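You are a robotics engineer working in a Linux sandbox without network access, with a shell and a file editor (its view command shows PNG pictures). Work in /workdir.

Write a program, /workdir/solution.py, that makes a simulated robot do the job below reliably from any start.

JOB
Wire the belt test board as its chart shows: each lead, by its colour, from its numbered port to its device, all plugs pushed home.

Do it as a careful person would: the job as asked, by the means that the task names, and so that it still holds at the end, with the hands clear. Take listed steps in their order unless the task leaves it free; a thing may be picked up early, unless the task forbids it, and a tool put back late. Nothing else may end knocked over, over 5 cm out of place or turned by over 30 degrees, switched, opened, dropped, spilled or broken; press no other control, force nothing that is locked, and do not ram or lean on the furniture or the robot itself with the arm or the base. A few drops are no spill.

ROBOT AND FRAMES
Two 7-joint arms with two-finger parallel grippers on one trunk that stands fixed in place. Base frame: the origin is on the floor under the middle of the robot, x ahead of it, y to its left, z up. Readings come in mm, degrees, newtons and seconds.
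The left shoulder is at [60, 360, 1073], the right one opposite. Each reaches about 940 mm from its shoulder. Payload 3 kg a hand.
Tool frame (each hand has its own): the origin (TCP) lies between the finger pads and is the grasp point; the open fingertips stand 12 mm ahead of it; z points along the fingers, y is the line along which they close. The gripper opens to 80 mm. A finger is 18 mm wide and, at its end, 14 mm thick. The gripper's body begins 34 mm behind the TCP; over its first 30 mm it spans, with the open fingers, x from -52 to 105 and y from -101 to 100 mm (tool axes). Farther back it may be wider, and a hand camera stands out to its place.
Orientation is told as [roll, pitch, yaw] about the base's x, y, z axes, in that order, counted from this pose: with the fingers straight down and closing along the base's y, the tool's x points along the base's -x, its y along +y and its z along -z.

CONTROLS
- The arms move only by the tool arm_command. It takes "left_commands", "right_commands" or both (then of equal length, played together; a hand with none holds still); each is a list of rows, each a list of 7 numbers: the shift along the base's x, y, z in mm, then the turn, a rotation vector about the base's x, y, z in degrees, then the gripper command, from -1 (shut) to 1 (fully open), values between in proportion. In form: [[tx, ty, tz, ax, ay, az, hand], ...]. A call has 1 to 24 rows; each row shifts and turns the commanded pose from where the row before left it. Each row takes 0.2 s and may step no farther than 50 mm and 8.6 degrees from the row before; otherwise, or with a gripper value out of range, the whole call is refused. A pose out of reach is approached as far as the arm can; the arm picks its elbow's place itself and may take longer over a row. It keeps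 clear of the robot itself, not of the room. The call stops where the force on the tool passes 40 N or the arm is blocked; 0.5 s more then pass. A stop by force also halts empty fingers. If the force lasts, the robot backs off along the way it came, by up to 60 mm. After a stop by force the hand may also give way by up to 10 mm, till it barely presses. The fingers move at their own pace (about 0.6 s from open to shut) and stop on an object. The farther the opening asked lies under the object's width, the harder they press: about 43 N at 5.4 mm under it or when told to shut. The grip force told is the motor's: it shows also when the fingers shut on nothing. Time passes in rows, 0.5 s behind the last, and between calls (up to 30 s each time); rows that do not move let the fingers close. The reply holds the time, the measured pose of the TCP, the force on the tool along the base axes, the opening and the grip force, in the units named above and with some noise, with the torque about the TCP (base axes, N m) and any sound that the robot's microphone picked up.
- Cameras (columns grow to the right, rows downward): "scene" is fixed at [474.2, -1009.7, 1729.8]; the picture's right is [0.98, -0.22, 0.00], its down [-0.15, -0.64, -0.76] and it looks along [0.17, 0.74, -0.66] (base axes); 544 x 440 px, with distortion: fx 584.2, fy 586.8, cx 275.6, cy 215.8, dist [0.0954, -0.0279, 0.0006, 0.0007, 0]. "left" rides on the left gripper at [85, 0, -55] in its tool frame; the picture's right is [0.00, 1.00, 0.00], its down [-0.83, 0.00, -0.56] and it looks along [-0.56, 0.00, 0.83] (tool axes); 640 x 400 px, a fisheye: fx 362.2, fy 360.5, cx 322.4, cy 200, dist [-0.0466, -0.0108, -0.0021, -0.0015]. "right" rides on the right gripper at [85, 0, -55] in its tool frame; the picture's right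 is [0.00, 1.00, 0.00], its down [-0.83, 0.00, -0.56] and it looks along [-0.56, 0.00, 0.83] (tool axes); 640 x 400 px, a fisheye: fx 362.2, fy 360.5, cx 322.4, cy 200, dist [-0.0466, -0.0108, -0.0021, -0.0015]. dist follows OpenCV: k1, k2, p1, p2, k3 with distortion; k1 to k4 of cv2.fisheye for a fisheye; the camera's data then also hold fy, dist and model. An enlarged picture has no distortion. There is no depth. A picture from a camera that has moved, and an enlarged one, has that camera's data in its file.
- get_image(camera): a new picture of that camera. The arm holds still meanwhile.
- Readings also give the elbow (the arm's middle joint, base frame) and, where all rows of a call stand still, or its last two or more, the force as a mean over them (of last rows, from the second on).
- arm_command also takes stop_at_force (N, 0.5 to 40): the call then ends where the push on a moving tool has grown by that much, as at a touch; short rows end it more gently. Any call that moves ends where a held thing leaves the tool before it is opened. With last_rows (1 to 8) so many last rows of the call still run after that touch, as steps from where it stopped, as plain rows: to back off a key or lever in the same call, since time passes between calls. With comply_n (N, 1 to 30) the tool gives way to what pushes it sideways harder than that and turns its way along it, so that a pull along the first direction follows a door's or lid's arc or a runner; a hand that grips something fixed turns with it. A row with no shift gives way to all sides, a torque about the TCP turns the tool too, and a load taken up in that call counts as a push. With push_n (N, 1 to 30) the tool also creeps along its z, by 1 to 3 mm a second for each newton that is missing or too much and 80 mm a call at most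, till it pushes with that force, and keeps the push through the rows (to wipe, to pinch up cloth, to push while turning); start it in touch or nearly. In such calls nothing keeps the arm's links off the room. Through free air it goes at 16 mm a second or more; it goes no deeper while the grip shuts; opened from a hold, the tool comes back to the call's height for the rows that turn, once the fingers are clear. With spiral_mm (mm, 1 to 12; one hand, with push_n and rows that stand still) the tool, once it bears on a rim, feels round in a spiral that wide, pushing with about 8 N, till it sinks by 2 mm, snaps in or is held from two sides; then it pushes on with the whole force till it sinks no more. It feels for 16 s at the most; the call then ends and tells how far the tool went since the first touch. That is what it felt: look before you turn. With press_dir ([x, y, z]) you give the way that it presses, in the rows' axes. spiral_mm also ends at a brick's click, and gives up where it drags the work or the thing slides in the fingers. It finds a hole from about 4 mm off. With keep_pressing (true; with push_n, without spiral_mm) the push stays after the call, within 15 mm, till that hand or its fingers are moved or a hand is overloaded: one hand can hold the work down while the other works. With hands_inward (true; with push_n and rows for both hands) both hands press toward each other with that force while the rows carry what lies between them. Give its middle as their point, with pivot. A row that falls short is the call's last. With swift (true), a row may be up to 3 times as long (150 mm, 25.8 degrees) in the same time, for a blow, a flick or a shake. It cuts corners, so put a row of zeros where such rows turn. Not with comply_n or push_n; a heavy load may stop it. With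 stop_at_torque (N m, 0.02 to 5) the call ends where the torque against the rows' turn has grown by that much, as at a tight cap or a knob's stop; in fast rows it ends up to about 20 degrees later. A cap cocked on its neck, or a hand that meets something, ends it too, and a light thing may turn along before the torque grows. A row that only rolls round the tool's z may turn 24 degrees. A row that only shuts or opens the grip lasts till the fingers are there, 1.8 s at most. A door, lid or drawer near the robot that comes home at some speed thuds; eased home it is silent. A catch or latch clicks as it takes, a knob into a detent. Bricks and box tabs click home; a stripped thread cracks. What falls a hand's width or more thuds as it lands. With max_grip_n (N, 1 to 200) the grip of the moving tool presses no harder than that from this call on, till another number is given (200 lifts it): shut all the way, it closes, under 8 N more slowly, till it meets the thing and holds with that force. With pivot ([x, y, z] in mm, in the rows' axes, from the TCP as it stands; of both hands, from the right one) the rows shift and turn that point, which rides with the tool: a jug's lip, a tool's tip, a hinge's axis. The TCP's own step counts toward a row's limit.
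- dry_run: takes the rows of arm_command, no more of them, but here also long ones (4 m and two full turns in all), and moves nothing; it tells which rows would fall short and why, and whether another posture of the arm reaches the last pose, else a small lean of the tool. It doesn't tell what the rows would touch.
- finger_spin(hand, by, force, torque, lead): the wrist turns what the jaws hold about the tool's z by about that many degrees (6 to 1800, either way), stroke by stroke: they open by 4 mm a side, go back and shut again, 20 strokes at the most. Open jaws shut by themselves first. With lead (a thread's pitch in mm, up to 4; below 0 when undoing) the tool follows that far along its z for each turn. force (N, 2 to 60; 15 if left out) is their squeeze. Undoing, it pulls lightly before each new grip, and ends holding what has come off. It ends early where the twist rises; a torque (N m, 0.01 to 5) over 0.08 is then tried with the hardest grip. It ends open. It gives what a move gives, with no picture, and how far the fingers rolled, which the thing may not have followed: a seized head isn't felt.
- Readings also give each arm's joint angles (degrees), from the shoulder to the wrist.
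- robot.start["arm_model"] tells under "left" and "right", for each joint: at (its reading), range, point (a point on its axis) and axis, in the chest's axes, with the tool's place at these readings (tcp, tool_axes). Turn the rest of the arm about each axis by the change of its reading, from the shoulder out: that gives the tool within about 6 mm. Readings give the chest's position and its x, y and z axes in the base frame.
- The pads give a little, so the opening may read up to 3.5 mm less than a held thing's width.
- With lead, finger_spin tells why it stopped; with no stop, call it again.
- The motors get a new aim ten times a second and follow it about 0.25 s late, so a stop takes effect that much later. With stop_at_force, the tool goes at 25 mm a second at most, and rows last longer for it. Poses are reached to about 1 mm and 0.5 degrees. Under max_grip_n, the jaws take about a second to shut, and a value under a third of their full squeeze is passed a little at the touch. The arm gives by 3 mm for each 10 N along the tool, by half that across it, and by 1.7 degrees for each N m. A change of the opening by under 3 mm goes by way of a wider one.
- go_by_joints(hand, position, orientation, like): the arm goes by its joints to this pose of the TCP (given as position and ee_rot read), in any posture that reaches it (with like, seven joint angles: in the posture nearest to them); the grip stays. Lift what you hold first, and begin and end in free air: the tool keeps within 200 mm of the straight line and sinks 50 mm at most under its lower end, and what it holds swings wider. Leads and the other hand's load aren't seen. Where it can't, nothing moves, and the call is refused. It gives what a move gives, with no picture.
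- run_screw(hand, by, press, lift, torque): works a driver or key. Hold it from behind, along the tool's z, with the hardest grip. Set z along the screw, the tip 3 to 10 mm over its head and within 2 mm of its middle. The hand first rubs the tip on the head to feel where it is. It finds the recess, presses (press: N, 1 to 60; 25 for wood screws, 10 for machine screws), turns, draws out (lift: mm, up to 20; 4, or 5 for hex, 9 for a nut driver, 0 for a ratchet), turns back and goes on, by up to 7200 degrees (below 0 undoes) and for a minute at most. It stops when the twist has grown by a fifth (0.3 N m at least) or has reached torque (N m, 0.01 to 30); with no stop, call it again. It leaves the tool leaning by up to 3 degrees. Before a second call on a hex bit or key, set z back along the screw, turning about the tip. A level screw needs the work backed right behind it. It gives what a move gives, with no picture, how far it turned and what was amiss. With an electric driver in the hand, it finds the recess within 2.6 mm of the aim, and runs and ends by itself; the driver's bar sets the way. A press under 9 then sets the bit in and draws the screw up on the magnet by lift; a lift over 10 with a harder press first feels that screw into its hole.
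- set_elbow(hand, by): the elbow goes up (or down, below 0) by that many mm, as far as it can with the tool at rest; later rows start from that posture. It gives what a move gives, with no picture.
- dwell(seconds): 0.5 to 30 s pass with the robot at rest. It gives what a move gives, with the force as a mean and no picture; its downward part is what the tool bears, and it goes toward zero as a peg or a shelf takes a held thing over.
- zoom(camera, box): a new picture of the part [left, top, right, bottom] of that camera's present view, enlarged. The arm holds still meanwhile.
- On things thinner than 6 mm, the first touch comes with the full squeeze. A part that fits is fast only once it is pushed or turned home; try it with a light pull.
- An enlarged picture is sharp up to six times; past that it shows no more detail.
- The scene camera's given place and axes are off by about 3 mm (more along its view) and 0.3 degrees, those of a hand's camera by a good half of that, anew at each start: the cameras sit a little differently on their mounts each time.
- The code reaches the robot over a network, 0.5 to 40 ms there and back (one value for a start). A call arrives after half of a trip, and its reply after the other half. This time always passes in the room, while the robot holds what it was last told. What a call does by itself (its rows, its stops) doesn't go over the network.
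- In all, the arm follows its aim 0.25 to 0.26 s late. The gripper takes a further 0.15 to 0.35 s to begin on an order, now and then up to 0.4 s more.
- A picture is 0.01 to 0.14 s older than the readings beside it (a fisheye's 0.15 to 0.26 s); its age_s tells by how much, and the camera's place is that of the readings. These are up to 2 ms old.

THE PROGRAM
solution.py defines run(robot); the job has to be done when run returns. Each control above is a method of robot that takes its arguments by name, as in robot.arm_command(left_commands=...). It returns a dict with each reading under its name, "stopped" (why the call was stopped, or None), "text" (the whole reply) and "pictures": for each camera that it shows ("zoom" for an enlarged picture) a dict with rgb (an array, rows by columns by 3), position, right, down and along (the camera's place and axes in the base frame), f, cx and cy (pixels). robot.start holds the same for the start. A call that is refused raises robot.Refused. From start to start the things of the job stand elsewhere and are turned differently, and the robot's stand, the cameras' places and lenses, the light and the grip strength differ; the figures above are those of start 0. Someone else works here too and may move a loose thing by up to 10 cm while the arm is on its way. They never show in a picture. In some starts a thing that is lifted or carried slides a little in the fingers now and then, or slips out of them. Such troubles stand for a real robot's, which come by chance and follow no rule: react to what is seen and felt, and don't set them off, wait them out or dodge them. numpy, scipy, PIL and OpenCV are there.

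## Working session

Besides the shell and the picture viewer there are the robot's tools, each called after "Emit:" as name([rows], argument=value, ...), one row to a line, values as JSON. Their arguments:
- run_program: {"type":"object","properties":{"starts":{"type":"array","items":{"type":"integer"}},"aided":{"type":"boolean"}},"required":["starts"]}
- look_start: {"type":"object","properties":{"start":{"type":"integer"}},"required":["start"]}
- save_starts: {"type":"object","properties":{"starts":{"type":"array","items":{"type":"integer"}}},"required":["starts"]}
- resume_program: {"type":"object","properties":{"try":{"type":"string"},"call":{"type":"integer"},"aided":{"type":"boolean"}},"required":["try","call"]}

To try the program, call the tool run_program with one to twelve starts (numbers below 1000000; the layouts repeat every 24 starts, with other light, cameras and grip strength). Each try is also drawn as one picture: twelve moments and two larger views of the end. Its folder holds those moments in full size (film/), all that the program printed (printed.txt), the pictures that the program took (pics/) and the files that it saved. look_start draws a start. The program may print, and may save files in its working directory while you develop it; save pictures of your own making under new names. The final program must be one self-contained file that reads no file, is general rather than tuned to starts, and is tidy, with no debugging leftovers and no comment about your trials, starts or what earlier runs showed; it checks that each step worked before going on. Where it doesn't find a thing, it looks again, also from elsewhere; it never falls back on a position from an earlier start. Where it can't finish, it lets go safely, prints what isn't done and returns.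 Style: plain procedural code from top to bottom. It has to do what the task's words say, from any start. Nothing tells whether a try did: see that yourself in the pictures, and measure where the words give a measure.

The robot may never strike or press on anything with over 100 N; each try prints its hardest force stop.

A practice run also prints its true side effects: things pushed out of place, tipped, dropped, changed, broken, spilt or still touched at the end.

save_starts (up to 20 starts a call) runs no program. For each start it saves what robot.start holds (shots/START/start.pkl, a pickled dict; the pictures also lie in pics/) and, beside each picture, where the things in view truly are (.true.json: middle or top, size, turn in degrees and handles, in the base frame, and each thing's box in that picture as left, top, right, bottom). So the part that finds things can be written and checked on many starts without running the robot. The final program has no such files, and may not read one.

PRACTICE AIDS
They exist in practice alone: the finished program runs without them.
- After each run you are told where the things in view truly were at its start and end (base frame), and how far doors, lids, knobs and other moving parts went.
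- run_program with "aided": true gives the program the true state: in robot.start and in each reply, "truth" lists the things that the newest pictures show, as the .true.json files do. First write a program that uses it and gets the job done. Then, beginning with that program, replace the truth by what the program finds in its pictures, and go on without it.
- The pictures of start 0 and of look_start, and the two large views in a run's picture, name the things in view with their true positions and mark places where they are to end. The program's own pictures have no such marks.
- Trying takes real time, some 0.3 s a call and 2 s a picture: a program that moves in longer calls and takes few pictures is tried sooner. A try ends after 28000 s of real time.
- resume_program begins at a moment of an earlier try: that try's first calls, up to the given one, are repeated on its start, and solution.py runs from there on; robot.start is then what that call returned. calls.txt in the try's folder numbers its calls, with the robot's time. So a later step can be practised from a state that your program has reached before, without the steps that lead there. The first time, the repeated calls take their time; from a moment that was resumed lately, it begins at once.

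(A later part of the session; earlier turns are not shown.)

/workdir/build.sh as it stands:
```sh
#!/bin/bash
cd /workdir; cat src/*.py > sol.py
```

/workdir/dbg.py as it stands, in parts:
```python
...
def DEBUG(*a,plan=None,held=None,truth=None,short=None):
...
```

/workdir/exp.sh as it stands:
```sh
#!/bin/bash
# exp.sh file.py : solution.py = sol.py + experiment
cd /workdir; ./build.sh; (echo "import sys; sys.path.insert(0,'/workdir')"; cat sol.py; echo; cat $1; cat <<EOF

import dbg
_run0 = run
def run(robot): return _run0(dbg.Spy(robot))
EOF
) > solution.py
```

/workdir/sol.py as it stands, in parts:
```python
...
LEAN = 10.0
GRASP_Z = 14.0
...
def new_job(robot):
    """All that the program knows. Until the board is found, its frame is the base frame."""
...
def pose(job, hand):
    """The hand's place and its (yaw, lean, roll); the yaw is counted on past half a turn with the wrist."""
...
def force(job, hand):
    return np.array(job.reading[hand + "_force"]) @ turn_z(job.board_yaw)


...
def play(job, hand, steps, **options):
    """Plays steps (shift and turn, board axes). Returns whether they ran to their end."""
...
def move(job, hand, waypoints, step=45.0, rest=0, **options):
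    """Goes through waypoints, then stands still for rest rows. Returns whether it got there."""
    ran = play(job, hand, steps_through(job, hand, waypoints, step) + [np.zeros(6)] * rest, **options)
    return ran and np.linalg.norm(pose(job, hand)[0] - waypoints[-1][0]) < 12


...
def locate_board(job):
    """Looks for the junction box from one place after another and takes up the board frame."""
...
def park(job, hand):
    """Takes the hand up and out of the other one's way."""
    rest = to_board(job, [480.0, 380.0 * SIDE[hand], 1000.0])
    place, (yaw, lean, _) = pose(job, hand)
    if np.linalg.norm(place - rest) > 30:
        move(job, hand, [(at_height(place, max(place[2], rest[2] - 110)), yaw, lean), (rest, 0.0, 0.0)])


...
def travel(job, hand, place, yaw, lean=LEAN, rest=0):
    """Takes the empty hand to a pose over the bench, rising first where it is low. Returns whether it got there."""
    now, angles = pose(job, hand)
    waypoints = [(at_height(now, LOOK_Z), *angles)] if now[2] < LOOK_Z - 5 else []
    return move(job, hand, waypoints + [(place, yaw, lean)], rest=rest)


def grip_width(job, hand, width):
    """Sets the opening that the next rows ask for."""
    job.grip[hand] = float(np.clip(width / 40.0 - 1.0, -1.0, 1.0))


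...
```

Emit:
run_program(starts=[72,73,74,75,77,80,81,82,85,91,92,94])

```text
start 72: the program ran to its end; ended at 862 s after 489 calls; force stops 1, the hardest at 40 N; side effects: none; picture: runs/031_start72/film.png
truly, at the start (base frame, mm): yellow lead middle [710.0, 349.0, 743.0]; yellow plug middle [683.0, 208.0, 747.0], turned -1.0 degrees; yellow plug middle [731.0, 207.0, 747.0], turned 178.0 degrees; green lead middle [543.0, -318.0, 741.0]; green plug middle [573.0, -178.0, 747.0], turned -23.0 degrees; green plug middle [617.0, -196.0, 747.0], turned -23.0 degrees; orange lead middle [641.0, 374.0, 743.0]; orange plug middle [586.0, 242.0, 747.0], turned -12.0 degrees; orange plug middle [632.0, 231.0, 747.0], turned 167.0 degrees; blue lead middle [641.0, -333.0, 743.0]; blue plug middle [683.0, -196.0, 747.0], turned 153.0 degrees; blue plug middle [725.0, -217.0, 747.0], turned 152.0 degrees; purple lead middle [561.0, 84.0, 743.0]; purple plug middle [605.0, -53.0, 747.0], turned -152.0 degrees; purple plug middle [647.0, -30.0, 747.0], turned -152.0 degrees
truly, at the end (base frame, mm): yellow lead middle [670.0, -46.0, 776.0]; yellow plug middle [770.0, 84.0, 792.0], turned 94.0 degrees; yellow plug middle [770.0, -175.0, 792.0], turned 89.0 degrees; green lead middle [680.0, 188.0, 779.0]; green plug middle [770.0, 335.0, 792.0], turned 90.0 degrees; green plug middle [770.0, 42.0, 792.0], turned -90.0 degrees; orange lead middle [680.0, -173.0, 775.0]; orange plug middle [770.0, 0.0, 792.0], turned -123.0 degrees; orange plug middle [770.0, -345.0, 792.0], turned 91.0 degrees; blue lead middle [656.0, 84.0, 778.0]; blue plug middle [770.0, -42.0, 792.0], turned 91.0 degrees; blue plug middle [771.0, 210.0, 792.0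], turned -90.0 degrees; purple lead middle [638.0, -166.0, 764.0]; purple plug middle [770.0, -255.0, 792.0], turned -95.0 degrees; purple plug middle [770.0, -84.0, 792.0], turned 91.0 degrees
All leads are wired as the chart shows, and all plugs were seen to be home.

start 73: the program ran to its end; ended at 886 s after 525 calls; force stops 0; side effects: none; picture: runs/031_start73/film.png
truly, at the start (base frame, mm): yellow lead middle [626.0, 355.0, 743.0]; yellow plug middle [687.0, 225.0, 747.0], turned 35.0 degrees; yellow plug middle [726.0, 252.0, 747.0], turned -146.0 degrees; green lead middle [571.0, -326.0, 743.0]; green plug middle [559.0, -183.0, 747.0], turned 19.0 degrees; green plug middle [607.0, -187.0, 747.0], turned -4.0 degrees; orange lead middle [704.0, 236.0, 745.0]; orange plug middle [678.0, 97.0, 747.0], turned 0.0 degrees; orange plug middle [726.0, 96.0, 747.0], turned 180.0 degrees; blue lead middle [746.0, -360.0, 743.0]; blue plug middle [679.0, -243.0, 747.0], turned -146.0 degrees; blue plug middle [719.0, -217.0, 747.0], turned -149.0 degrees; purple lead middle [656.0, 87.0, 743.0]; purple plug middle [641.0, -44.0, 747.0], turned -14.0 degrees; purple plug middle [687.0, -56.0, 747.0], turned 165.0 degrees
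truly, at the end (base frame, mm): yellow lead middle [668.0, -46.0, 778.0]; yellow plug middle [770.0, 84.0, 792.0], turned -94.0 degrees; yellow plug middle [770.0, -175.0, 792.0], turned 92.0 degrees; green lead middle [665.0, 188.0, 776.0]; green plug middle [770.0, 42.0, 792.0], turned 88.0 degrees; green plug middle [770.0, 335.0, 792.0], turned -92.0 degrees; orange lead middle [667.0, -170.0, 795.0]; orange plug middle [770.0, -345.0, 792.0], turned 90.0 degrees; orange plug middle [770.0, 0.0, 792.0], turned 91.0 degrees; blue lead middle [659.0, 82.0, 778.0]; blue plug middle [771.0, -42.0, 792.0], turned 90.0 degrees; blue plug middle [770.0, 210.0, 792.0], turned 91.0 degrees; purple lead middle [661.0, -172.0, 779.0]; purple plug middle [770.0, -255.0, 792.0], turned -94.0 degrees; purple plug middle [770.0, -84.0, 792.0], turned -94.0 degrees
All leads are wired as the chart shows, and all plugs were seen to be home.

start 74: the program ran to its end; ended at 1029 s after 578 calls; force stops 1, the hardest at 40 N; side effects: none; picture: runs/031_start74/film.png
truly, at the start (base frame, mm): yellow lead middle [749.0, 258.0, 743.0]; yellow plug middle [698.0, 130.0, 747.0], turned -22.0 degrees; yellow plug middle [742.0, 112.0, 747.0], turned 157.0 degrees; green lead middle [585.0, -398.0, 743.0]; green plug middle [583.0, -254.0, 747.0], turned 0.0 degrees; green plug middle [630.0, -261.0, 747.0], turned -8.0 degrees; orange lead middle [634.0, 294.0, 743.0]; orange plug middle [609.0, 153.0, 747.0], turned 1.0 degrees; orange plug middle [657.0, 153.0, 747.0], turned 0.0 degrees; blue lead middle [663.0, -391.0, 743.0]; blue plug middle [676.0, -249.0, 747.0], turned 165.0 degrees; blue plug middle [722.0, -261.0, 747.0], turned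 164.0 degrees; purple lead middle [629.0, 48.0, 743.0]; purple plug middle [585.0, -83.0, 747.0], turned 0.0 degrees; purple plug middle [632.0, -83.0, 747.0], turned 179.0 degrees
truly, at the end (base frame, mm): yellow lead middle [676.0, -106.0, 774.0]; yellow plug middle [770.0, 34.0, 792.0], turned 93.0 degrees; yellow plug middle [770.0, -225.0, 792.0], turned 88.0 degrees; green lead middle [666.0, 139.0, 776.0]; green plug middle [770.0, -8.0, 792.0], turned -99.0 degrees; green plug middle [770.0, 285.0, 792.0], turned -95.0 degrees; orange lead middle [679.0, -224.0, 775.0]; orange plug middle [770.0, -50.0, 792.0], turned 92.0 degrees; orange plug middle [770.0, -395.0, 792.0], turned 90.0 degrees; blue lead middle [651.0, 38.0, 780.0]; blue plug middle [770.0, -92.0, 792.0], turned -90.0 degrees; blue plug middle [770.0, 160.0, 792.0], turned -90.0 degrees; purple lead middle [642.0, -210.0, 764.0]; purple plug middle [770.0, -305.0, 792.0], turned 92.0 degrees; purple plug middle [770.0, -134.0, 792.0], turned 91.0 degrees
All leads are wired as the chart shows, and all plugs were seen to be home.

start 75: the program ran to its end; ended at 865 s after 496 calls; force stops 0; side effects: none; picture: runs/031_start75/film.png
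truly, at the start (base frame, mm): yellow lead middle [693.0, 271.0, 743.0]; yellow plug middle [691.0, 128.0, 747.0], turned 9.0 degrees; yellow plug middle [738.0, 135.0, 747.0], turned -172.0 degrees; green lead middle [622.0, -397.0, 743.0]; green plug middle [570.0, -258.0, 747.0], turned -167.0 degrees; green plug middle [619.0, -257.0, 747.0], turned -170.0 degrees; orange lead middle [626.0, 358.0, 743.0]; orange plug middle [578.0, 223.0, 747.0], turned -9.0 degrees; orange plug middle [625.0, 215.0, 747.0], turned 170.0 degrees; blue lead middle [633.0, -317.0, 748.0]; blue plug middle [707.0, -183.0, 747.0], turned 146.0 degrees; blue plug middle [732.0, -232.0, 747.0], turned 154.0 degrees; purple lead middle [517.0, 78.0, 725.0]; purple plug middle [572.0, -52.0, 747.0], turned -146.0 degrees; purple plug middle [611.0, -24.0, 747.0], turned -143.0 degrees
truly, at the end (base frame, mm): yellow lead middle [670.0, -47.0, 776.0]; yellow plug middle [770.0, 84.0, 792.0], turned 95.0 degrees; yellow plug middle [770.0, -175.0, 792.0], turned 91.0 degrees; green lead middle [666.0, 188.0, 775.0]; green plug middle [770.0, 42.0, 792.0], turned 89.0 degrees; green plug middle [770.0, 335.0, 791.0], turned -81.0 degrees; orange lead middle [679.0, -173.0, 775.0]; orange plug middle [770.0, 0.0, 792.0], turned 92.0 degrees; orange plug middle [770.0, -345.0, 792.0], turned 90.0 degrees; blue lead middle [657.0, 83.0, 778.0]; blue plug middle [770.0, -42.0, 792.0], turned -20.0 degrees; blue plug middle [770.0, 210.0, 792.0], turned -88.0 degrees; purple lead middle [638.0, -167.0, 765.0]; purple plug middle [770.0, -255.0, 792.0], turned -90.0 degrees; purple plug middle [770.0, -84.0, 792.0], turned 91.0 degrees
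All leads are wired as the chart shows, and all plugs were seen to be home.

start 77: the program ran to its end; ended at 993 s after 555 calls; force stops 2, the hardest at 40 N; side effects: none; picture: runs/031_start77/film.png
truly, at the start (base frame, mm): yellow lead middle [660.0, 402.0, 744.0]; yellow plug middle [674.0, 259.0, 747.0], turned 19.0 degrees; yellow plug middle [723.0, 273.0, 748.0], turned -96.0 degrees; green lead middle [559.0, -317.0, 743.0]; green plug middle [579.0, -175.0, 747.0], turned -18.0 degrees; green plug middle [625.0, -190.0, 747.0], turned -18.0 degrees; orange lead middle [721.0, 319.0, 743.0]; orange plug middle [684.0, 181.0, 747.0], turned 174.0 degrees; orange plug middle [731.0, 176.0, 747.0], turned 174.0 degrees; blue lead middle [700.0, -278.0, 743.0]; blue plug middle [696.0, -135.0, 747.0], turned 172.0 degrees; blue plug middle [743.0, -142.0, 747.0], turned 171.0 degrees; purple lead middle [617.0, 120.0, 743.0]; purple plug middle [635.0, -22.0, 747.0], turned 17.0 degrees; purple plug middle [681.0, -9.0, 747.0], turned -164.0 degrees
truly, at the end (base frame, mm): yellow lead middle [681.0, 2.0, 776.0]; yellow plug middle [770.0, 134.0, 792.0], turned 107.0 degrees; yellow plug middle [770.0, -125.0, 792.0], turned -94.0 degrees; green lead middle [671.0, 239.0, 776.0]; green plug middle [770.0, 92.0, 792.0], turned 89.0 degrees; green plug middle [770.0, 385.0, 792.0], turned -89.0 degrees; orange lead middle [674.0, -115.0, 773.0]; orange plug middle [770.0, 50.0, 792.0], turned -100.0 degrees; orange plug middle [770.0, -295.0, 792.0], turned -102.0 degrees; blue lead middle [648.0, 137.0, 773.0]; blue plug middle [770.0, 8.0, 792.0], turned 88.0 degrees; blue plug middle [770.0, 260.0, 792.0],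 turned -95.0 degrees; purple lead middle [639.0, -119.0, 762.0]; purple plug middle [770.0, -205.0, 792.0], turned -99.0 degrees; purple plug middle [770.0, -34.0, 792.0], turned 96.0 degrees
All leads are wired as the chart shows, and all plugs were seen to be home.

start 80: the program ran to its end; ended at 988 s after 558 calls; force stops 0; side effects: none; picture: runs/031_start80/film.png
truly, at the start (base frame, mm): yellow lead middle [726.0, 345.0, 743.0]; yellow plug middle [678.0, 207.0, 747.0], turned -10.0 degrees; yellow plug middle [706.0, 209.0, 747.0], turned -19.0 degrees; green lead middle [627.0, -323.0, 743.0]; green plug middle [581.0, -188.0, 747.0], turned 18.0 degrees; green plug middle [629.0, -180.0, 747.0], turned 10.0 degrees; orange lead middle [721.0, 242.0, 744.0]; orange plug middle [689.0, 102.0, 747.0], turned 177.0 degrees; orange plug middle [736.0, 99.0, 747.0], turned 176.0 degrees; blue lead middle [729.0, -386.0, 743.0]; blue plug middle [668.0, -256.0, 747.0], turned -165.0 degrees; blue plug middle [715.0, -243.0, 747.0], turned -166.0 degrees; purple lead middle [687.0, 57.0, 743.0]; purple plug middle [701.0, -62.0, 747.0], turned -12.0 degrees; purple plug middle [747.0, -72.0, 747.0], turned 168.0 degrees
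truly, at the end (base frame, mm): yellow lead middle [670.0, -47.0, 777.0]; yellow plug middle [770.0, 84.0, 792.0], turned -92.0 degrees; yellow plug middle [770.0, -175.0, 792.0], turned 92.0 degrees; green lead middle [665.0, 188.0, 775.0]; green plug middle [770.0, 42.0, 792.0], turned -90.0 degrees; green plug middle [770.0, 335.0, 792.0], turned -90.0 degrees; orange lead middle [676.0, -172.0, 782.0]; orange plug middle [770.0, 0.0, 792.0], turned -91.0 degrees; orange plug middle [770.0, -345.0, 792.0], turned -88.0 degrees; blue lead middle [675.0, 106.0, 781.0]; blue plug middle [770.0, -42.0, 792.0], turned -93.0 degrees; blue plug middle [770.0, 210.0, 792.0], turned 91.0 degrees; purple lead middle [644.0, -196.0, 767.0]; purple plug middle [770.0, -255.0, 792.0], turned 91.0 degrees; purple plug middle [770.0, -84.0, 792.0], turned 101.0 degrees
All leads are wired as the chart shows, and all plugs were seen to be home.

start 81: the program ran to its end; ended at 1072 s after 589 calls; force stops 1, the hardest at 40 N; side effects: none; picture: runs/031_start81/film.png
truly, at the start (base frame, mm): yellow lead middle [685.0, 317.0, 748.0]; yellow plug middle [674.0, 174.0, 747.0], turned 7.0 degrees; yellow plug middle [721.0, 180.0, 747.0], turned -173.0 degrees; green lead middle [559.0, -353.0, 743.0]; green plug middle [576.0, -211.0, 747.0], turned -16.0 degrees; green plug middle [622.0, -225.0, 747.0], turned -16.0 degrees; orange lead middle [692.0, 426.0, 743.0]; orange plug middle [650.0, 289.0, 747.0], turned -7.0 degrees; orange plug middle [698.0, 283.0, 747.0], turned 172.0 degrees; blue lead middle [691.0, -360.0, 743.0]; blue plug middle [690.0, -217.0, 747.0], turned 171.0 degrees; blue plug middle [737.0, -225.0, 747.0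], turned 170.0 degrees; purple lead middle [658.0, 112.0, 743.0]; purple plug middle [625.0, -4.0, 747.0], turned -33.0 degrees; purple plug middle [665.0, -30.0, 747.0], turned 146.0 degrees
truly, at the end (base frame, mm): yellow lead middle [686.0, -55.0, 776.0]; yellow plug middle [770.0, 84.0, 791.0], turned 167.0 degrees; yellow plug middle [770.0, -175.0, 792.0], turned 93.0 degrees; green lead middle [669.0, 189.0, 764.0]; green plug middle [770.0, 42.0, 792.0], turned -90.0 degrees; green plug middle [770.0, 335.0, 792.0], turned -89.0 degrees; orange lead middle [680.0, -171.0, 774.0]; orange plug middle [770.0, 0.0, 792.0], turned 92.0 degrees; orange plug middle [770.0, -345.0, 792.0], turned 90.0 degrees; blue lead middle [660.0, 84.0, 778.0]; blue plug middle [770.0, -42.0, 792.0], turned -86.0 degrees; blue plug middle [771.0, 210.0, 792.0], turned -90.0 degrees; purple lead middle [648.0, -199.0, 763.0]; purple plug middle [770.0, -255.0, 792.0], turned 91.0 degrees; purple plug middle [770.0, -84.0, 792.0], turned -91.0 degrees
All leads are wired as the chart shows, and all plugs were seen to be home.

start 82: the program ran to its end; ended at 1119 s after 594 calls; force stops 0; side effects: none; picture: runs/031_start82/film.png
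truly, at the start (base frame, mm): yellow lead middle [742.0, 431.0, 743.0]; yellow plug middle [669.0, 309.0, 747.0], turned 156.0 degrees; yellow plug middle [713.0, 290.0, 747.0], turned 157.0 degrees; green lead middle [633.0, -298.0, 743.0]; green plug middle [569.0, -169.0, 747.0], turned 40.0 degrees; green plug middle [615.0, -155.0, 747.0], turned 17.0 degrees; orange lead middle [576.0, 397.0, 743.0]; orange plug middle [563.0, 254.0, 747.0], turned 5.0 degrees; orange plug middle [611.0, 258.0, 747.0], turned -176.0 degrees; blue lead middle [754.0, -310.0, 745.0]; blue plug middle [690.0, -186.0, 747.0], turned -155.0 degrees; blue plug middle [733.0, -166.0, 747.0], turned 25.0 degrees; purple lead middle [656.0, 198.0, 743.0]; purple plug middle [578.0, 86.0, 747.0], turned -11.0 degrees; purple plug middle [624.0, 76.0, 747.0], turned 168.0 degrees
truly, at the end (base frame, mm): yellow lead middle [673.0, 3.0, 775.0]; yellow plug middle [770.0, 134.0, 792.0], turned 90.0 degrees; yellow plug middle [770.0, -125.0, 792.0], turned 89.0 degrees; green lead middle [665.0, 239.0, 775.0]; green plug middle [770.0, 92.0, 792.0], turned 88.0 degrees; green plug middle [770.0, 385.0, 792.0], turned -91.0 degrees; orange lead middle [680.0, -123.0, 774.0]; orange plug middle [770.0, 50.0, 792.0], turned -96.0 degrees; orange plug middle [770.0, -295.0, 792.0], turned 91.0 degrees; blue lead middle [659.0, 132.0, 778.0]; blue plug middle [770.0, 8.0, 792.0], turned 71.0 degrees; blue plug middle [770.0, 260.0, 792.0], turned 91.0 degrees; purple lead middle [648.0, -120.0, 770.0]; purple plug middle [770.0, -34.0, 792.0], turned 90.0 degrees; purple plug middle [770.0, -205.0, 792.0], turned 89.0 degrees
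All leads are wired as the chart shows, and all plugs were seen to be home.

start 85: the program ran to its end; ended at 971 s after 529 calls; force stops 0; side effects: none; picture: runs/031_start85/film.png
truly, at the start (base frame, mm): yellow lead middle [708.0, 298.0, 743.0]; yellow plug middle [682.0, 157.0, 747.0], turned -1.0 degrees; yellow plug middle [729.0, 156.0, 747.0], turned 179.0 degrees; green lead middle [567.0, -320.0, 743.0]; green plug middle [578.0, -177.0, 747.0], turned -12.0 degrees; green plug middle [624.0, -188.0, 747.0], turned -13.0 degrees; orange lead middle [570.0, 384.0, 743.0]; orange plug middle [592.0, 243.0, 747.0], turned 20.0 degrees; orange plug middle [637.0, 258.0, 747.0], turned -162.0 degrees; blue lead middle [704.0, -365.0, 743.0]; blue plug middle [677.0, -225.0, 747.0], turned -179.0 degrees; blue plug middle [725.0, -223.0, 747.0], turned -180.0 degrees; purple lead middle [675.0, 114.0, 743.0]; purple plug middle [662.0, 0.0, 747.0], turned -29.0 degrees; purple plug middle [704.0, -23.0, 747.0], turned 150.0 degrees
truly, at the end (base frame, mm): yellow lead middle [665.0, -44.0, 774.0]; yellow plug middle [770.0, 84.0, 792.0], turned -91.0 degrees; yellow plug middle [770.0, -175.0, 792.0], turned -94.0 degrees; green lead middle [666.0, 188.0, 775.0]; green plug middle [770.0, 42.0, 792.0], turned -87.0 degrees; green plug middle [770.0, 335.0, 792.0], turned -89.0 degrees; orange lead middle [686.0, -172.0, 779.0]; orange plug middle [770.0, 0.0, 792.0], turned -91.0 degrees; orange plug middle [770.0, -345.0, 792.0], turned 91.0 degrees; blue lead middle [655.0, 83.0, 778.0]; blue plug middle [770.0, -42.0, 792.0], turned -90.0 degrees; blue plug middle [770.0, 210.0, 792.0], turned -88.0 degrees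; purple lead middle [645.0, -194.0, 762.0]; purple plug middle [770.0, -255.0, 792.0], turned 93.0 degrees; purple plug middle [770.0, -84.0, 791.0], turned -123.0 degrees
All leads are wired as the chart shows, and all plugs were seen to be home.

start 91: the program ran to its end; ended at 1003 s after 575 calls; force stops 0; side effects: none; picture: runs/031_start91/film.png
truly, at the start (base frame, mm): yellow lead middle [629.0, 354.0, 743.0]; yellow plug middle [697.0, 227.0, 747.0], turned 39.0 degrees; yellow plug middle [735.0, 257.0, 747.0], turned -143.0 degrees; green lead middle [564.0, -341.0, 743.0]; green plug middle [584.0, -199.0, 747.0], turned -17.0 degrees; green plug middle [629.0, -214.0, 747.0], turned -18.0 degrees; orange lead middle [696.0, 259.0, 749.0]; orange plug middle [681.0, 120.0, 747.0], turned 2.0 degrees; orange plug middle [729.0, 121.0, 747.0], turned -179.0 degrees; blue lead middle [740.0, -355.0, 743.0]; blue plug middle [686.0, -224.0, 747.0], turned -164.0 degrees; blue plug middle [731.0, -211.0, 747.0], turned -165.0 degrees; purple lead middle [618.0, 51.0, 743.0]; purple plug middle [619.0, -92.0, 747.0], turned 10.0 degrees; purple plug middle [666.0, -84.0, 747.0], turned -171.0 degrees
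truly, at the end (base frame, mm): yellow lead middle [669.0, -45.0, 775.0]; yellow plug middle [770.0, 84.0, 792.0], turned -120.0 degrees; yellow plug middle [770.0, -175.0, 792.0], turned -98.0 degrees; green lead middle [664.0, 186.0, 776.0]; green plug middle [770.0, 335.0, 792.0], turned -89.0 degrees; green plug middle [770.0, 42.0, 792.0], turned -102.0 degrees; orange lead middle [675.0, -173.0, 776.0]; orange plug middle [770.0, 0.0, 792.0], turned -103.0 degrees; orange plug middle [770.0, -345.0, 792.0], turned -91.0 degrees; blue lead middle [668.0, 81.0, 773.0]; blue plug middle [770.0, -42.0, 792.0], turned -91.0 degrees; blue plug middle [770.0, 210.0, 792.0], turned -89.0 degrees; purple lead middle [638.0, -164.0, 763.0]; purple plug middle [770.0, -255.0, 792.0], turned -93.0 degrees; purple plug middle [770.0, -84.0, 792.0], turned 91.0 degrees
All leads are wired as the chart shows, and all plugs were seen to be home.

start 92: the program ran to its end; ended at 933 s after 522 calls; force stops 0; side effects: none; picture: runs/031_start92/film.png
truly, at the start (base frame, mm): yellow lead middle [679.0, 325.0, 743.0]; yellow plug middle [695.0, 182.0, 747.0], turned 17.0 degrees; yellow plug middle [741.0, 196.0, 747.0], turned -164.0 degrees; green lead middle [572.0, -341.0, 744.0]; green plug middle [560.0, -192.0, 747.0], turned 171.0 degrees; green plug middle [607.0, -210.0, 748.0], turned -166.0 degrees; orange lead middle [581.0, 344.0, 743.0]; orange plug middle [565.0, 202.0, 747.0], turned 4.0 degrees; orange plug middle [613.0, 205.0, 747.0], turned -177.0 degrees; blue lead middle [626.0, -316.0, 744.0]; blue plug middle [651.0, -175.0, 747.0], turned -13.0 degrees; blue plug middle [693.0, -191.0, 747.0], turned -20.0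 degrees; purple lead middle [579.0, 33.0, 743.0]; purple plug middle [597.0, -109.0, 747.0], turned 18.0 degrees; purple plug middle [643.0, -95.0, 747.0], turned -163.0 degrees
truly, at the end (base frame, mm): yellow lead middle [680.0, -64.0, 780.0]; yellow plug middle [770.0, 84.0, 792.0], turned 92.0 degrees; yellow plug middle [770.0, -175.0, 792.0], turned 91.0 degrees; green lead middle [669.0, 188.0, 775.0]; green plug middle [770.0, 42.0, 792.0], turned 106.0 degrees; green plug middle [770.0, 335.0, 792.0], turned -92.0 degrees; orange lead middle [670.0, -173.0, 773.0]; orange plug middle [770.0, -345.0, 792.0], turned 92.0 degrees; orange plug middle [770.0, 0.0, 792.0], turned 97.0 degrees; blue lead middle [658.0, 82.0, 777.0]; blue plug middle [770.0, -42.0, 792.0], turned -85.0 degrees; blue plug middle [770.0, 210.0, 792.0], turned -89.0 degrees; purple lead middle [638.0, -169.0, 763.0]; purple plug middle [770.0, -255.0, 792.0], turned 93.0 degrees; purple plug middle [770.0, -84.0, 792.0], turned 93.0 degrees
All leads are wired as the chart shows, and all plugs were seen to be home.

start 94: the program ran to its end; ended at 860 s after 496 calls; force stops 0; side effects: none; picture: runs/031_start94/film.png
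truly, at the start (base frame, mm): yellow lead middle [650.0, 244.0, 748.0]; yellow plug middle [694.0, 109.0, 747.0], turned 28.0 degrees; yellow plug middle [735.0, 131.0, 747.0], turned -152.0 degrees; green lead middle [567.0, -337.0, 743.0]; green plug middle [578.0, -194.0, 747.0], turned -13.0 degrees; green plug middle [625.0, -206.0, 747.0], turned -13.0 degrees; orange lead middle [679.0, 336.0, 743.0]; orange plug middle [581.0, 231.0, 747.0], turned -33.0 degrees; orange plug middle [621.0, 204.0, 747.0], turned 146.0 degrees; blue lead middle [687.0, -367.0, 743.0]; blue plug middle [697.0, -224.0, 747.0], turned 166.0 degrees; blue plug middle [744.0, -235.0, 747.0], turned 165.0 degrees; purple lead middle [623.0, 120.0, 743.0]; purple plug middle [563.0, -2.0, 747.0], turned 3.0 degrees; purple plug middle [611.0, 0.0, 747.0], turned -178.0 degrees
truly, at the end (base frame, mm): yellow lead middle [677.0, -58.0, 781.0]; yellow plug middle [770.0, 84.0, 792.0], turned -106.0 degrees; yellow plug middle [770.0, -175.0, 792.0], turned 108.0 degrees; green lead middle [665.0, 189.0, 775.0]; green plug middle [770.0, 42.0, 792.0], turned -87.0 degrees; green plug middle [770.0, 335.0, 792.0], turned -90.0 degrees; orange lead middle [671.0, -164.0, 773.0]; orange plug middle [770.0, 0.0, 791.0], turned -100.0 degrees; orange plug middle [770.0, -345.0, 792.0], turned 117.0 degrees; blue lead middle [657.0, 83.0, 777.0]; blue plug middle [770.0, -42.0, 792.0], turned -90.0 degrees; blue plug middle [771.0, 210.0, 792.0], turned -90.0 degrees; purple lead middle [655.0, -151.0, 764.0]; purple plug middle [770.0, -255.0, 792.0], turned 94.0 degrees; purple plug middle [771.0, -84.0, 792.0], turned 90.0 degrees
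All leads are wired as the chart shows, and all plugs were seen to be home.
```

```bash
cd /workdir; ls runs/031_start77; for s in 72 74 77 81; do echo == $s; awk 'NF>4' runs/031_start$s/calls.txt | head; done; ls runs/031_start77/film; ls runs/031_start77/pics | wc -l
```

```text
calls.txt
film
film.png
pics
printed.txt
solution.py
== 72
== 74
== 77
== 81
00_0s.png
01_28s.png
02_92s.png
03_123s.png
04_182s.png
05_231s.png
06_323s.png
07_409s.png
08_562s.png
09_694s.png
10_907s.png
11_993s.png
232
```

View /workdir/runs/031_start77/film.png

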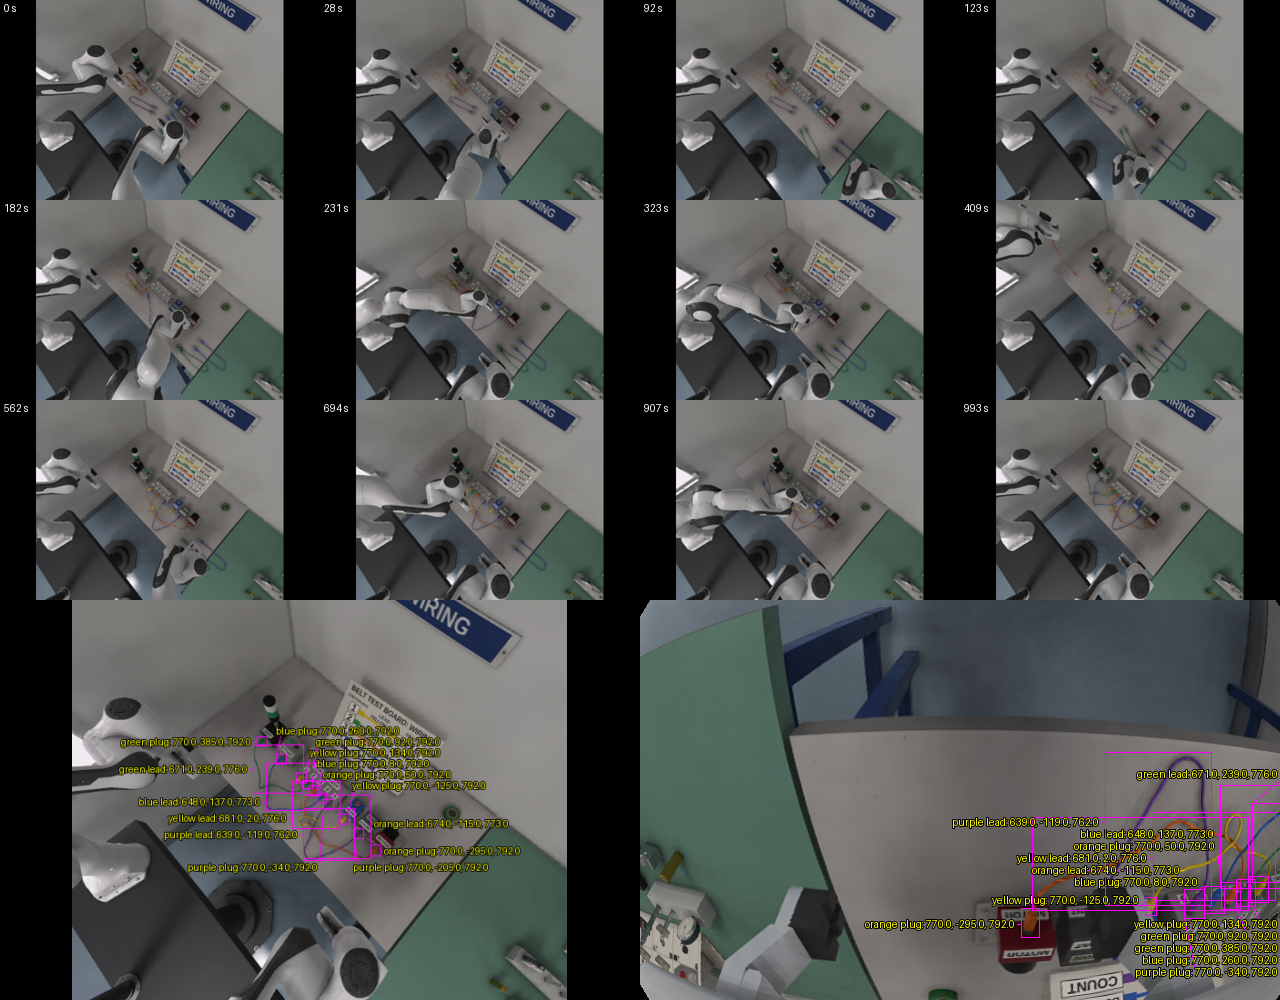

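```bash
cd /workdir && for f in runs/0{1,2}*/log.txt; do awk -v f=$f '/^(closer|plan)/{c=$0} /passed its limit|40 N/ && !/^carry/ && !/^push/{getline nx; print substr(f,6,11), substr($0,1,34), "|", substr(c,1,90), "|", substr(nx,1,40)}' $f; done | sed 's/real [0-9]* //' | head -40; echo; grep -h "passed its limit" runs/0*/log.txt | grep -v "^HARD\|^STOP" | head -3 | cut -c1-300
python3 - <<'EOF'
import glob,re,numpy as np
for f in sorted(glob.glob('/workdir/runs/028_*/log.txt')):
    d={'L':[],'R':[]}
    for l in open(f):
        if l.startswith('closer'): m=re.search(r' n\d+ ([LR]) ',l); h=m and m.group(1)
        if l.startswith('lowered') and h: d[h].append(float(l.split()[1]))
    print(f[-15:-8],d)
EOF
```

```text
018_start8/ STOP n511 in row 6 (left hand): th | closer 21 t=795 n492 L green>42 direct c7.6 yaw -47 s1 w63 b8 at -149,-61 | seated yellow 84 0.5 true (21, [765.0, 8
025_start24 STOP n188 in row 1 (left hand): th | closer 6 t=313 n174 L orange>-345 relay c0.0 yaw 81 s-1 w23 b8 at -158,366 | leads {'o': -60.0, 'y': -1.5, 'g': 26.9,
025_start26 STOP n69 in row 1 (right hand): th | closer 2 t=106 n60 R green>pull - c0.5 yaw -3 s1 w14 b245 at -214,-445 | leads {'o': 27.0, 'y': 28.7, 'g': 86.9, 
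025_start26 STOP n262 in row 1 (left hand): th | closer 10 t=479 n250 L yellow>shift - c2.6 yaw -33 s1 w19 b101 at -76,264 | leads {'y': -10.9, 'g': 26.9, 'b': 28.6}
025_start26 STOP n552 in row 1 (right hand): t | closer 23 t=1000 n540 R blue>210 relay c0.4 yaw -65 s1 w28 b8 at -156,-381 | leads {'b': -60.0}
025_start35 HARD n69 stopped in row 10 (right  | closer 2 t=107 n63 R blue>pull - c0.5 yaw -11 s-1 w14 b235 at -44,-411 | lowered 0.3 [ 0.   0.5 -0.1]
025_start39 HARD n66 stopped in row 12 (right  | closer 2 t=112 n62 R green>pull - c0.8 yaw -19 s-1 w14 b245 at -241,-416 | lowered -0.1 [-0.3  0.4  1.6]
026_start32 STOP n156 in row 1 (left hand): th | closer 6 t=262 n149 L orange>0 direct c1.9 yaw -94 s1 w57 b8 at -112,107 | shut 17.0 0.6 [-111.3  108.2   14.7]
026_start45 HARD n651 in row 12 (right hand):  | closer 28 t=1152 n646 R green>shift - c1.6 yaw 35 s1 w20 b56 at -197,-418 | lowered -0.7 [-0.9 -1.8  1.2]
028_start54 HARD n45 in row 11 (right hand): t | closer 1 t=79 n41 R green>pull - c0.3 yaw 2 s-1 w14 b245 at -161,-476 | lowered -0.1 [-0.9 -0.4 -0.1]

start52 {'L': [0.4, 0.3, 0.3, 0.4, 0.3, 0.3, 0.2, 0.1], 'R': [0.4, 0.4, 0.6, 10.2, 0.3, 0.3, 0.4, 0.3, 0.3, 0.2, 0.3]}
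start54 {'L': [-0.2, -0.0, -0.2, -0.0, -0.0], 'R': [-0.1, -0.2, -0.2, 0.1, -0.2, -0.0, -0.0, -0.0, -0.1, -0.0, 0.1, -0.3]}
start55 {'L': [1.2, 1.1, 0.9, 1.1, 1.1, 1.2], 'R': [1.1, 1.1, 1.3, 1.1, 1.1, 5.1, 1.2, 1.3, 1.1, 1.1]}
start59 {'L': [0.4, 0.2, 0.4, 0.3, 0.3, 0.1, 0.2, 0.2], 'R': [0.1, 0.4, 0.0, 0.1, 0.2, 0.3, 0.1, 0.1, 0.2, 0.3, 0.3]}
start62 {'L': [0.5, 0.4, 0.4, 0.4, 0.3, 1.6], 'R': [0.2, 0.4, 0.4, 0.5, 0.4, 0.5, 0.4, 0.4, 0.1, 0.4]}
start63 {'L': [-0.6, -0.9, -0.8, -0.8, -0.9, -0.8, 11.9, 0.8, -0.9], 'R': [-0.8, -0.7, -0.8, -0.8, -0.6, -0.8, 11.3, -1.0, 3.2]}
start64 {'L': [0.2, 0.2, -0.1, 0.3], 'R': [0.1, 0.2, 0.3, 0.2, 0.3, 0.1, 0.3, 0.4, 0.3, 0.1, 0.3]}
start65 {'L': [-0.8, -0.6, -0.4, -0.6, -0.5], 'R': [-0.4, -0.6, -0.6, -0.5, -0.5, -0.7, -0.7, -0.4, -0.7, -0.5, -0.6]}
start66 {'L': [-0.6, 6.9, -0.5, -0.6, -0.5, 0.4, -0.7, -0.8, -0.7, -0.6], 'R': [-0.5, -0.6, -0.7, -0.5, -0.6, -0.6, -0.7]}
start69 {'L': [0.4, 0.5, 0.5, 0.3, 0.5, 0.4], 'R': [0.3, 0.3, 0.4, 0.4, 0.4, 0.4, 0.3, 0.5, 0.4, 0.3, 0.5]}
start71 {'L': [-0.5, -0.7, -0.4, -0.6, -0.6], 'R': [-0.7, -0.4, -0.6, -0.6, -0.7, -0.7, -0.5, -0.6, -0.8, -0.6, -0.5, -0.5]}
start84 {'L': [0.8, 0.8, 0.7, 0.7, 0.8, 0.9, 0.8], 'R': [0.8, 1.0, 0.8, 0.9, 1.1, 0.7, 0.5, 0.8, 0.9, 0.9]}
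```

```bash
cd /workdir && cat > ex/touch.py <<'EOF'
def run(robot):
    job = new_job(robot)
    park(job, "right")
    locate_board(job)
    park(job, "left")
    hand = "right"
    rng = np.random.default_rng(int(abs(robot.start["left_position"][0] * 10)))
    travel(job, hand, np.array([-160.0, -510, 60]), 0.0)
    shown = 0
    for n in range(150):
        width, rate = ((14, 1.0), (14, 0.4), (28, 1.0))[n % 3]
        grip_width(job, hand, width)
        spot = np.array([rng.uniform(-220, -60), rng.uniform(-540, -500), GRASP_Z + 20])
        yaw = rng.uniform(-20, 30)
        move(job, hand, [(spot, yaw, LEAN)], step=25.0)
        drop = pose(job, hand)[0][2] - GRASP_Z - 3.0
        play(job, hand, [[0, 0, -drop / 6, 0, 0, 0]] * 6 + [[0, 0, -rate, 0, 0, 0]] * int(7 / rate), stop_at_force=4.0)
        st = job.reading["stopped"] or ""
        DEBUG("touch", width, rate, "HIT" if "limit" in st else "soft" if st else "none", round(pose(job, hand)[0][2] - GRASP_Z, 2), force(job, hand).round(1), st[:200] if shown < 3 or "limit" in st else "")
        shown += 1
        play(job, hand, [[0, 0, 10, 0, 0, 0]])
EOF
./exp.sh ex/touch.py
```

```text
(no output)
```

Emit:
run_program(starts=[0,5,9,10], aided=true)

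```text
start 0: the program crashed; ended at 4 s after 3 calls; force stops 0; side effects: none; picture: runs/032_start0/film.png
truly, at the start (base frame, mm): yellow lead middle [710.0, 349.0, 743.0]; yellow plug middle [683.0, 208.0, 747.0], turned -1.0 degrees; yellow plug middle [731.0, 207.0, 747.0], turned 178.0 degrees; green lead middle [543.0, -318.0, 741.0]; green plug middle [573.0, -178.0, 747.0], turned -23.0 degrees; green plug middle [617.0, -196.0, 747.0], turned -23.0 degrees; orange lead middle [641.0, 374.0, 743.0]; orange plug middle [586.0, 242.0, 747.0], turned -12.0 degrees; orange plug middle [632.0, 231.0, 747.0], turned 167.0 degrees; blue lead middle [641.0, -333.0, 743.0]; blue plug middle [683.0, -196.0, 747.0], turned 153.0 degrees; blue plug middle [725.0, -217.0, 747.0], turned 152.0 degrees; purple lead middle [561.0, 84.0, 743.0]; purple plug middle [605.0, -53.0, 747.0], turned -152.0 degrees; purple plug middle [647.0, -30.0, 747.0], turned -152.0 degrees
truly, at the end (base frame, mm): yellow lead middle [710.0, 349.0, 743.0]; yellow plug middle [683.0, 208.0, 747.0], turned -1.0 degrees; yellow plug middle [731.0, 207.0, 747.0], turned 178.0 degrees; green lead middle [543.0, -318.0, 741.0]; green plug middle [573.0, -178.0, 747.0], turned -23.0 degrees; green plug middle [617.0, -196.0, 747.0], turned -23.0 degrees; orange lead middle [641.0, 374.0, 743.0]; orange plug middle [586.0, 242.0, 747.0], turned -12.0 degrees; orange plug middle [632.0, 231.0, 747.0], turned 167.0 degrees; blue lead middle [641.0, -333.0, 743.0]; blue plug middle [683.0, -196.0, 747.0], turned 153.0 degrees; blue plug middle [725.0, -217.0, 747.0], turned 152.0 degrees; purple lead middle [561.0, 84.0, 743.0]; purple plug middle [605.0, -53.0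, 747.0], turned -152.0 degrees; purple plug middle [647.0, -30.0, 747.0], turned -152.0 degrees
Traceback (most recent call last):
  File "solution.py", line 1542, in run
    def run(robot): return _run0(dbg.Spy(robot))
                           ~~~~~^^^^^^^^^^^^^^^^
  File "solution.py", line 1521, in run
    locate_board(job)
    ~~~~~~~~~~~~^^^^^
  File "solution.py", line 336, in locate_board
    found = find_ports(look(job, hand))
                       ~~~~^^^^^^^^^^^
  File "solution.py", line 283, in look
    return placed(job, shoot(job, hand, box), job.mount[hand])
                       ~~~~~^^^^^^^^^^^^^^^^
  File "solution.py", line 276, in shoot
    shot = job.robot.get_image(camera=hand)["pictures"][hand]
           ~~~~~~~~~~~~~~~~~~~^^^^^^^^^^^^^
  File "/workdir/dbg.py", line 16, in g
    if name!='dry_run' and (out['left_elbow'][1]>425 or out['right_elbow'][1]<-500):
                            ~~~^^^^^^^^^^^^^^
KeyError: 'left_elbow'

start 5: the program crashed; ended at 4 s after 3 calls; force stops 0; side effects: none; picture: runs/032_start5/film.png
truly, at the start (base frame, mm): yellow lead middle [660.0, 402.0, 744.0]; yellow plug middle [674.0, 259.0, 747.0], turned 19.0 degrees; yellow plug middle [723.0, 273.0, 748.0], turned -96.0 degrees; green lead middle [559.0, -317.0, 743.0]; green plug middle [579.0, -175.0, 747.0], turned -18.0 degrees; green plug middle [625.0, -190.0, 747.0], turned -18.0 degrees; orange lead middle [721.0, 319.0, 743.0]; orange plug middle [684.0, 181.0, 747.0], turned 174.0 degrees; orange plug middle [731.0, 176.0, 747.0], turned 174.0 degrees; blue lead middle [700.0, -278.0, 743.0]; blue plug middle [696.0, -135.0, 747.0], turned 172.0 degrees; blue plug middle [743.0, -142.0, 747.0], turned 171.0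 degrees; purple lead middle [617.0, 120.0, 743.0]; purple plug middle [635.0, -22.0, 747.0], turned 17.0 degrees; purple plug middle [681.0, -9.0, 747.0], turned -164.0 degrees
truly, at the end (base frame, mm): yellow lead middle [660.0, 402.0, 744.0]; yellow plug middle [674.0, 259.0, 747.0], turned 19.0 degrees; yellow plug middle [723.0, 273.0, 748.0], turned -96.0 degrees; green lead middle [559.0, -317.0, 743.0]; green plug middle [579.0, -175.0, 747.0], turned -18.0 degrees; green plug middle [625.0, -190.0, 747.0], turned -18.0 degrees; orange lead middle [721.0, 319.0, 743.0]; orange plug middle [684.0, 181.0, 747.0], turned 174.0 degrees; orange plug middle [731.0, 176.0, 747.0], turned 174.0 degrees; blue lead middle [700.0, -278.0, 743.0]; blue plug middle [696.0, -135.0, 747.0], turned 172.0 degrees; blue plug middle [743.0, -142.0, 747.0], turned 171.0 degrees; purple lead middle [617.0, 120.0, 743.0]; purple plug middle [635.0, -22.0, 747.0], turned 17.0 degrees; purple plug middle [681.0, -9.0, 747.0], turned -164.0 degrees
Traceback (most recent call last):
  File "solution.py", line 1542, in run
    def run(robot): return _run0(dbg.Spy(robot))
                           ~~~~~^^^^^^^^^^^^^^^^
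  File "solution.py", line 1521, in run
    locate_board(job)
    ~~~~~~~~~~~~^^^^^
  File "solution.py", line 336, in locate_board
    found = find_ports(look(job, hand))
                       ~~~~^^^^^^^^^^^
  File "solution.py", line 283, in look
    return placed(job, shoot(job, hand, box), job.mount[hand])
                       ~~~~~^^^^^^^^^^^^^^^^
  File "solution.py", line 276, in shoot
    shot = job.robot.get_image(camera=hand)["pictures"][hand]
           ~~~~~~~~~~~~~~~~~~~^^^^^^^^^^^^^
  File "/workdir/dbg.py", line 16, in g
    if name!='dry_run' and (out['left_elbow'][1]>425 or out['right_elbow'][1]<-500):
                            ~~~^^^^^^^^^^^^^^
KeyError: 'left_elbow'

start 9: the program crashed; ended at 4 s after 3 calls; force stops 0; side effects: none; picture: runs/032_start9/film.png
truly, at the start (base frame, mm): yellow lead middle [685.0, 317.0, 748.0]; yellow plug middle [674.0, 174.0, 747.0], turned 7.0 degrees; yellow plug middle [721.0, 180.0, 747.0], turned -173.0 degrees; green lead middle [559.0, -353.0, 743.0]; green plug middle [576.0, -211.0, 747.0], turned -16.0 degrees; green plug middle [622.0, -225.0, 747.0], turned -16.0 degrees; orange lead middle [692.0, 426.0, 743.0]; orange plug middle [650.0, 289.0, 747.0], turned -7.0 degrees; orange plug middle [698.0, 283.0, 747.0], turned 172.0 degrees; blue lead middle [691.0, -360.0, 743.0]; blue plug middle [690.0, -217.0, 747.0], turned 171.0 degrees; blue plug middle [737.0, -225.0, 747.0], turned 170.0 degrees; purple lead middle [658.0, 112.0, 743.0]; purple plug middle [625.0, -4.0, 747.0], turned -33.0 degrees; purple plug middle [665.0, -30.0, 747.0], turned 146.0 degrees
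truly, at the end (base frame, mm): yellow lead middle [685.0, 317.0, 748.0]; yellow plug middle [674.0, 174.0, 747.0], turned 7.0 degrees; yellow plug middle [721.0, 180.0, 747.0], turned -173.0 degrees; green lead middle [559.0, -353.0, 743.0]; green plug middle [576.0, -211.0, 747.0], turned -16.0 degrees; green plug middle [622.0, -225.0, 747.0], turned -16.0 degrees; orange lead middle [692.0, 426.0, 743.0]; orange plug middle [650.0, 289.0, 747.0], turned -7.0 degrees; orange plug middle [698.0, 283.0, 747.0], turned 172.0 degrees; blue lead middle [691.0, -360.0, 743.0]; blue plug middle [690.0, -217.0, 747.0], turned 171.0 degrees; blue plug middle [737.0, -225.0, 747.0], turned 170.0 degrees; purple lead middle [658.0, 112.0, 743.0]; purple plug middle [625.0, -4.0, 747.0], turned -33.0 degrees; purple plug middle [665.0, -30.0, 747.0], turned 146.0 degrees; wiring chart middle [1018.0, -88.0, 873.0], turned -95.0 degrees
Traceback (most recent call last):
  File "solution.py", line 1542, in run
    def run(robot): return _run0(dbg.Spy(robot))
                           ~~~~~^^^^^^^^^^^^^^^^
  File "solution.py", line 1521, in run
    locate_board(job)
    ~~~~~~~~~~~~^^^^^
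  File "solution.py", line 336, in locate_board
    found = find_ports(look(job, hand))
                       ~~~~^^^^^^^^^^^
  File "solution.py", line 283, in look
    return placed(job, shoot(job, hand, box), job.mount[hand])
                       ~~~~~^^^^^^^^^^^^^^^^
  File "solution.py", line 276, in shoot
    shot = job.robot.get_image(camera=hand)["pictures"][hand]
           ~~~~~~~~~~~~~~~~~~~^^^^^^^^^^^^^
  File "/workdir/dbg.py", line 16, in g
    if name!='dry_run' and (out['left_elbow'][1]>425 or out['right_elbow'][1]<-500):
                            ~~~^^^^^^^^^^^^^^
KeyError: 'left_elbow'

start 10: the program crashed; ended at 4 s after 3 calls; force stops 0; side effects: none; picture: runs/032_start10/film.png
truly, at the start (base frame, mm): yellow lead middle [742.0, 431.0, 743.0]; yellow plug middle [669.0, 309.0, 747.0], turned 156.0 degrees; yellow plug middle [713.0, 290.0, 747.0], turned 157.0 degrees; green lead middle [633.0, -298.0, 743.0]; green plug middle [569.0, -169.0, 747.0], turned 40.0 degrees; green plug middle [615.0, -155.0, 747.0], turned 17.0 degrees; orange lead middle [576.0, 397.0, 743.0]; orange plug middle [563.0, 254.0, 747.0], turned 5.0 degrees; orange plug middle [611.0, 258.0, 747.0], turned -176.0 degrees; blue lead middle [754.0, -310.0, 745.0]; blue plug middle [690.0, -186.0, 747.0], turned -155.0 degrees; blue plug middle [733.0, -166.0, 747.0], turned 25.0 degrees; purple lead middle [656.0, 198.0, 743.0]; purple plug middle [578.0, 86.0, 747.0], turned -11.0 degrees; purple plug middle [624.0, 76.0, 747.0], turned 168.0 degrees
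truly, at the end (base frame, mm): yellow lead middle [742.0, 431.0, 743.0]; yellow plug middle [669.0, 309.0, 747.0], turned 156.0 degrees; yellow plug middle [713.0, 290.0, 747.0], turned 157.0 degrees; green lead middle [633.0, -298.0, 743.0]; green plug middle [569.0, -169.0, 747.0], turned 40.0 degrees; green plug middle [615.0, -155.0, 747.0], turned 17.0 degrees; orange lead middle [576.0, 397.0, 743.0]; orange plug middle [563.0, 254.0, 747.0], turned 5.0 degrees; orange plug middle [611.0, 258.0, 747.0], turned -176.0 degrees; blue lead middle [754.0, -310.0, 745.0]; blue plug middle [690.0, -186.0, 747.0], turned -155.0 degrees; blue plug middle [733.0, -166.0, 747.0], turned 25.0 degrees; purple lead middle [656.0, 198.0, 743.0]; purple plug middle [578.0, 86.0, 747.0], turned -11.0 degrees; purple plug middle [624.0, 76.0, 747.0], turned 168.0 degrees; wiring chart middle [1031.0, 8.0, 873.0], turned -93.0 degrees
Traceback (most recent call last):
  File "solution.py", line 1542, in run
    def run(robot): return _run0(dbg.Spy(robot))
                           ~~~~~^^^^^^^^^^^^^^^^
  File "solution.py", line 1521, in run
    locate_board(job)
    ~~~~~~~~~~~~^^^^^
  File "solution.py", line 336, in locate_board
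    found = find_ports(look(job, hand))
                       ~~~~^^^^^^^^^^^
  File "solution.py", line 283, in look
    return placed(job, shoot(job, hand, box), job.mount[hand])
                       ~~~~~^^^^^^^^^^^^^^^^
  File "solution.py", line 276, in shoot
    shot = job.robot.get_image(camera=hand)["pictures"][hand]
           ~~~~~~~~~~~~~~~~~~~^^^^^^^^^^^^^
  File "/workdir/dbg.py", line 16, in g
    if name!='dry_run' and (out['left_elbow'][1]>425 or out['right_elbow'][1]<-500):
                            ~~~^^^^^^^^^^^^^^
KeyError: 'left_elbow'
```

```bash
cd /workdir; for f in runs/032_*/log.txt; do echo $f; grep ^touch $f | awk '{print $2,$3,$4}' | sort | uniq -c | tr '\n' ';'; echo; done; grep -h ^touch runs/032_start0/log.txt | head -3 | cut -c1-260; grep -h HIT runs/032_*/log.txt | head -8 | cut -c1-260
```

```text
runs/032_*/log.txt
grep: runs/032_*/log.txt: No such file or directory
grep: runs/032_start0/log.txt: No such file or directory
grep: runs/032_*/log.txt: No such file or directory
```

```bash
cd /workdir && sed -i "s/if name!='dry_run' and (out\['left_elbow'\]/if 'left_elbow' in out and 'right_elbow' in out and (out['left_elbow']/" dbg.py && grep -n "left_elbow" dbg.py | cut -c1-160 && ./exp.sh ex/touch.py
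```

```text
16:            if 'left_elbow' in out and 'right_elbow' in out and (out['left_elbow'][1]>425 or out['right_elbow'][1]<-500):
17:                DEBUG('ELBOW n%d'%s.n,name,out['left_elbow'],out['right_elbow'],out['left_position'],out['left_ee_rot'])
```

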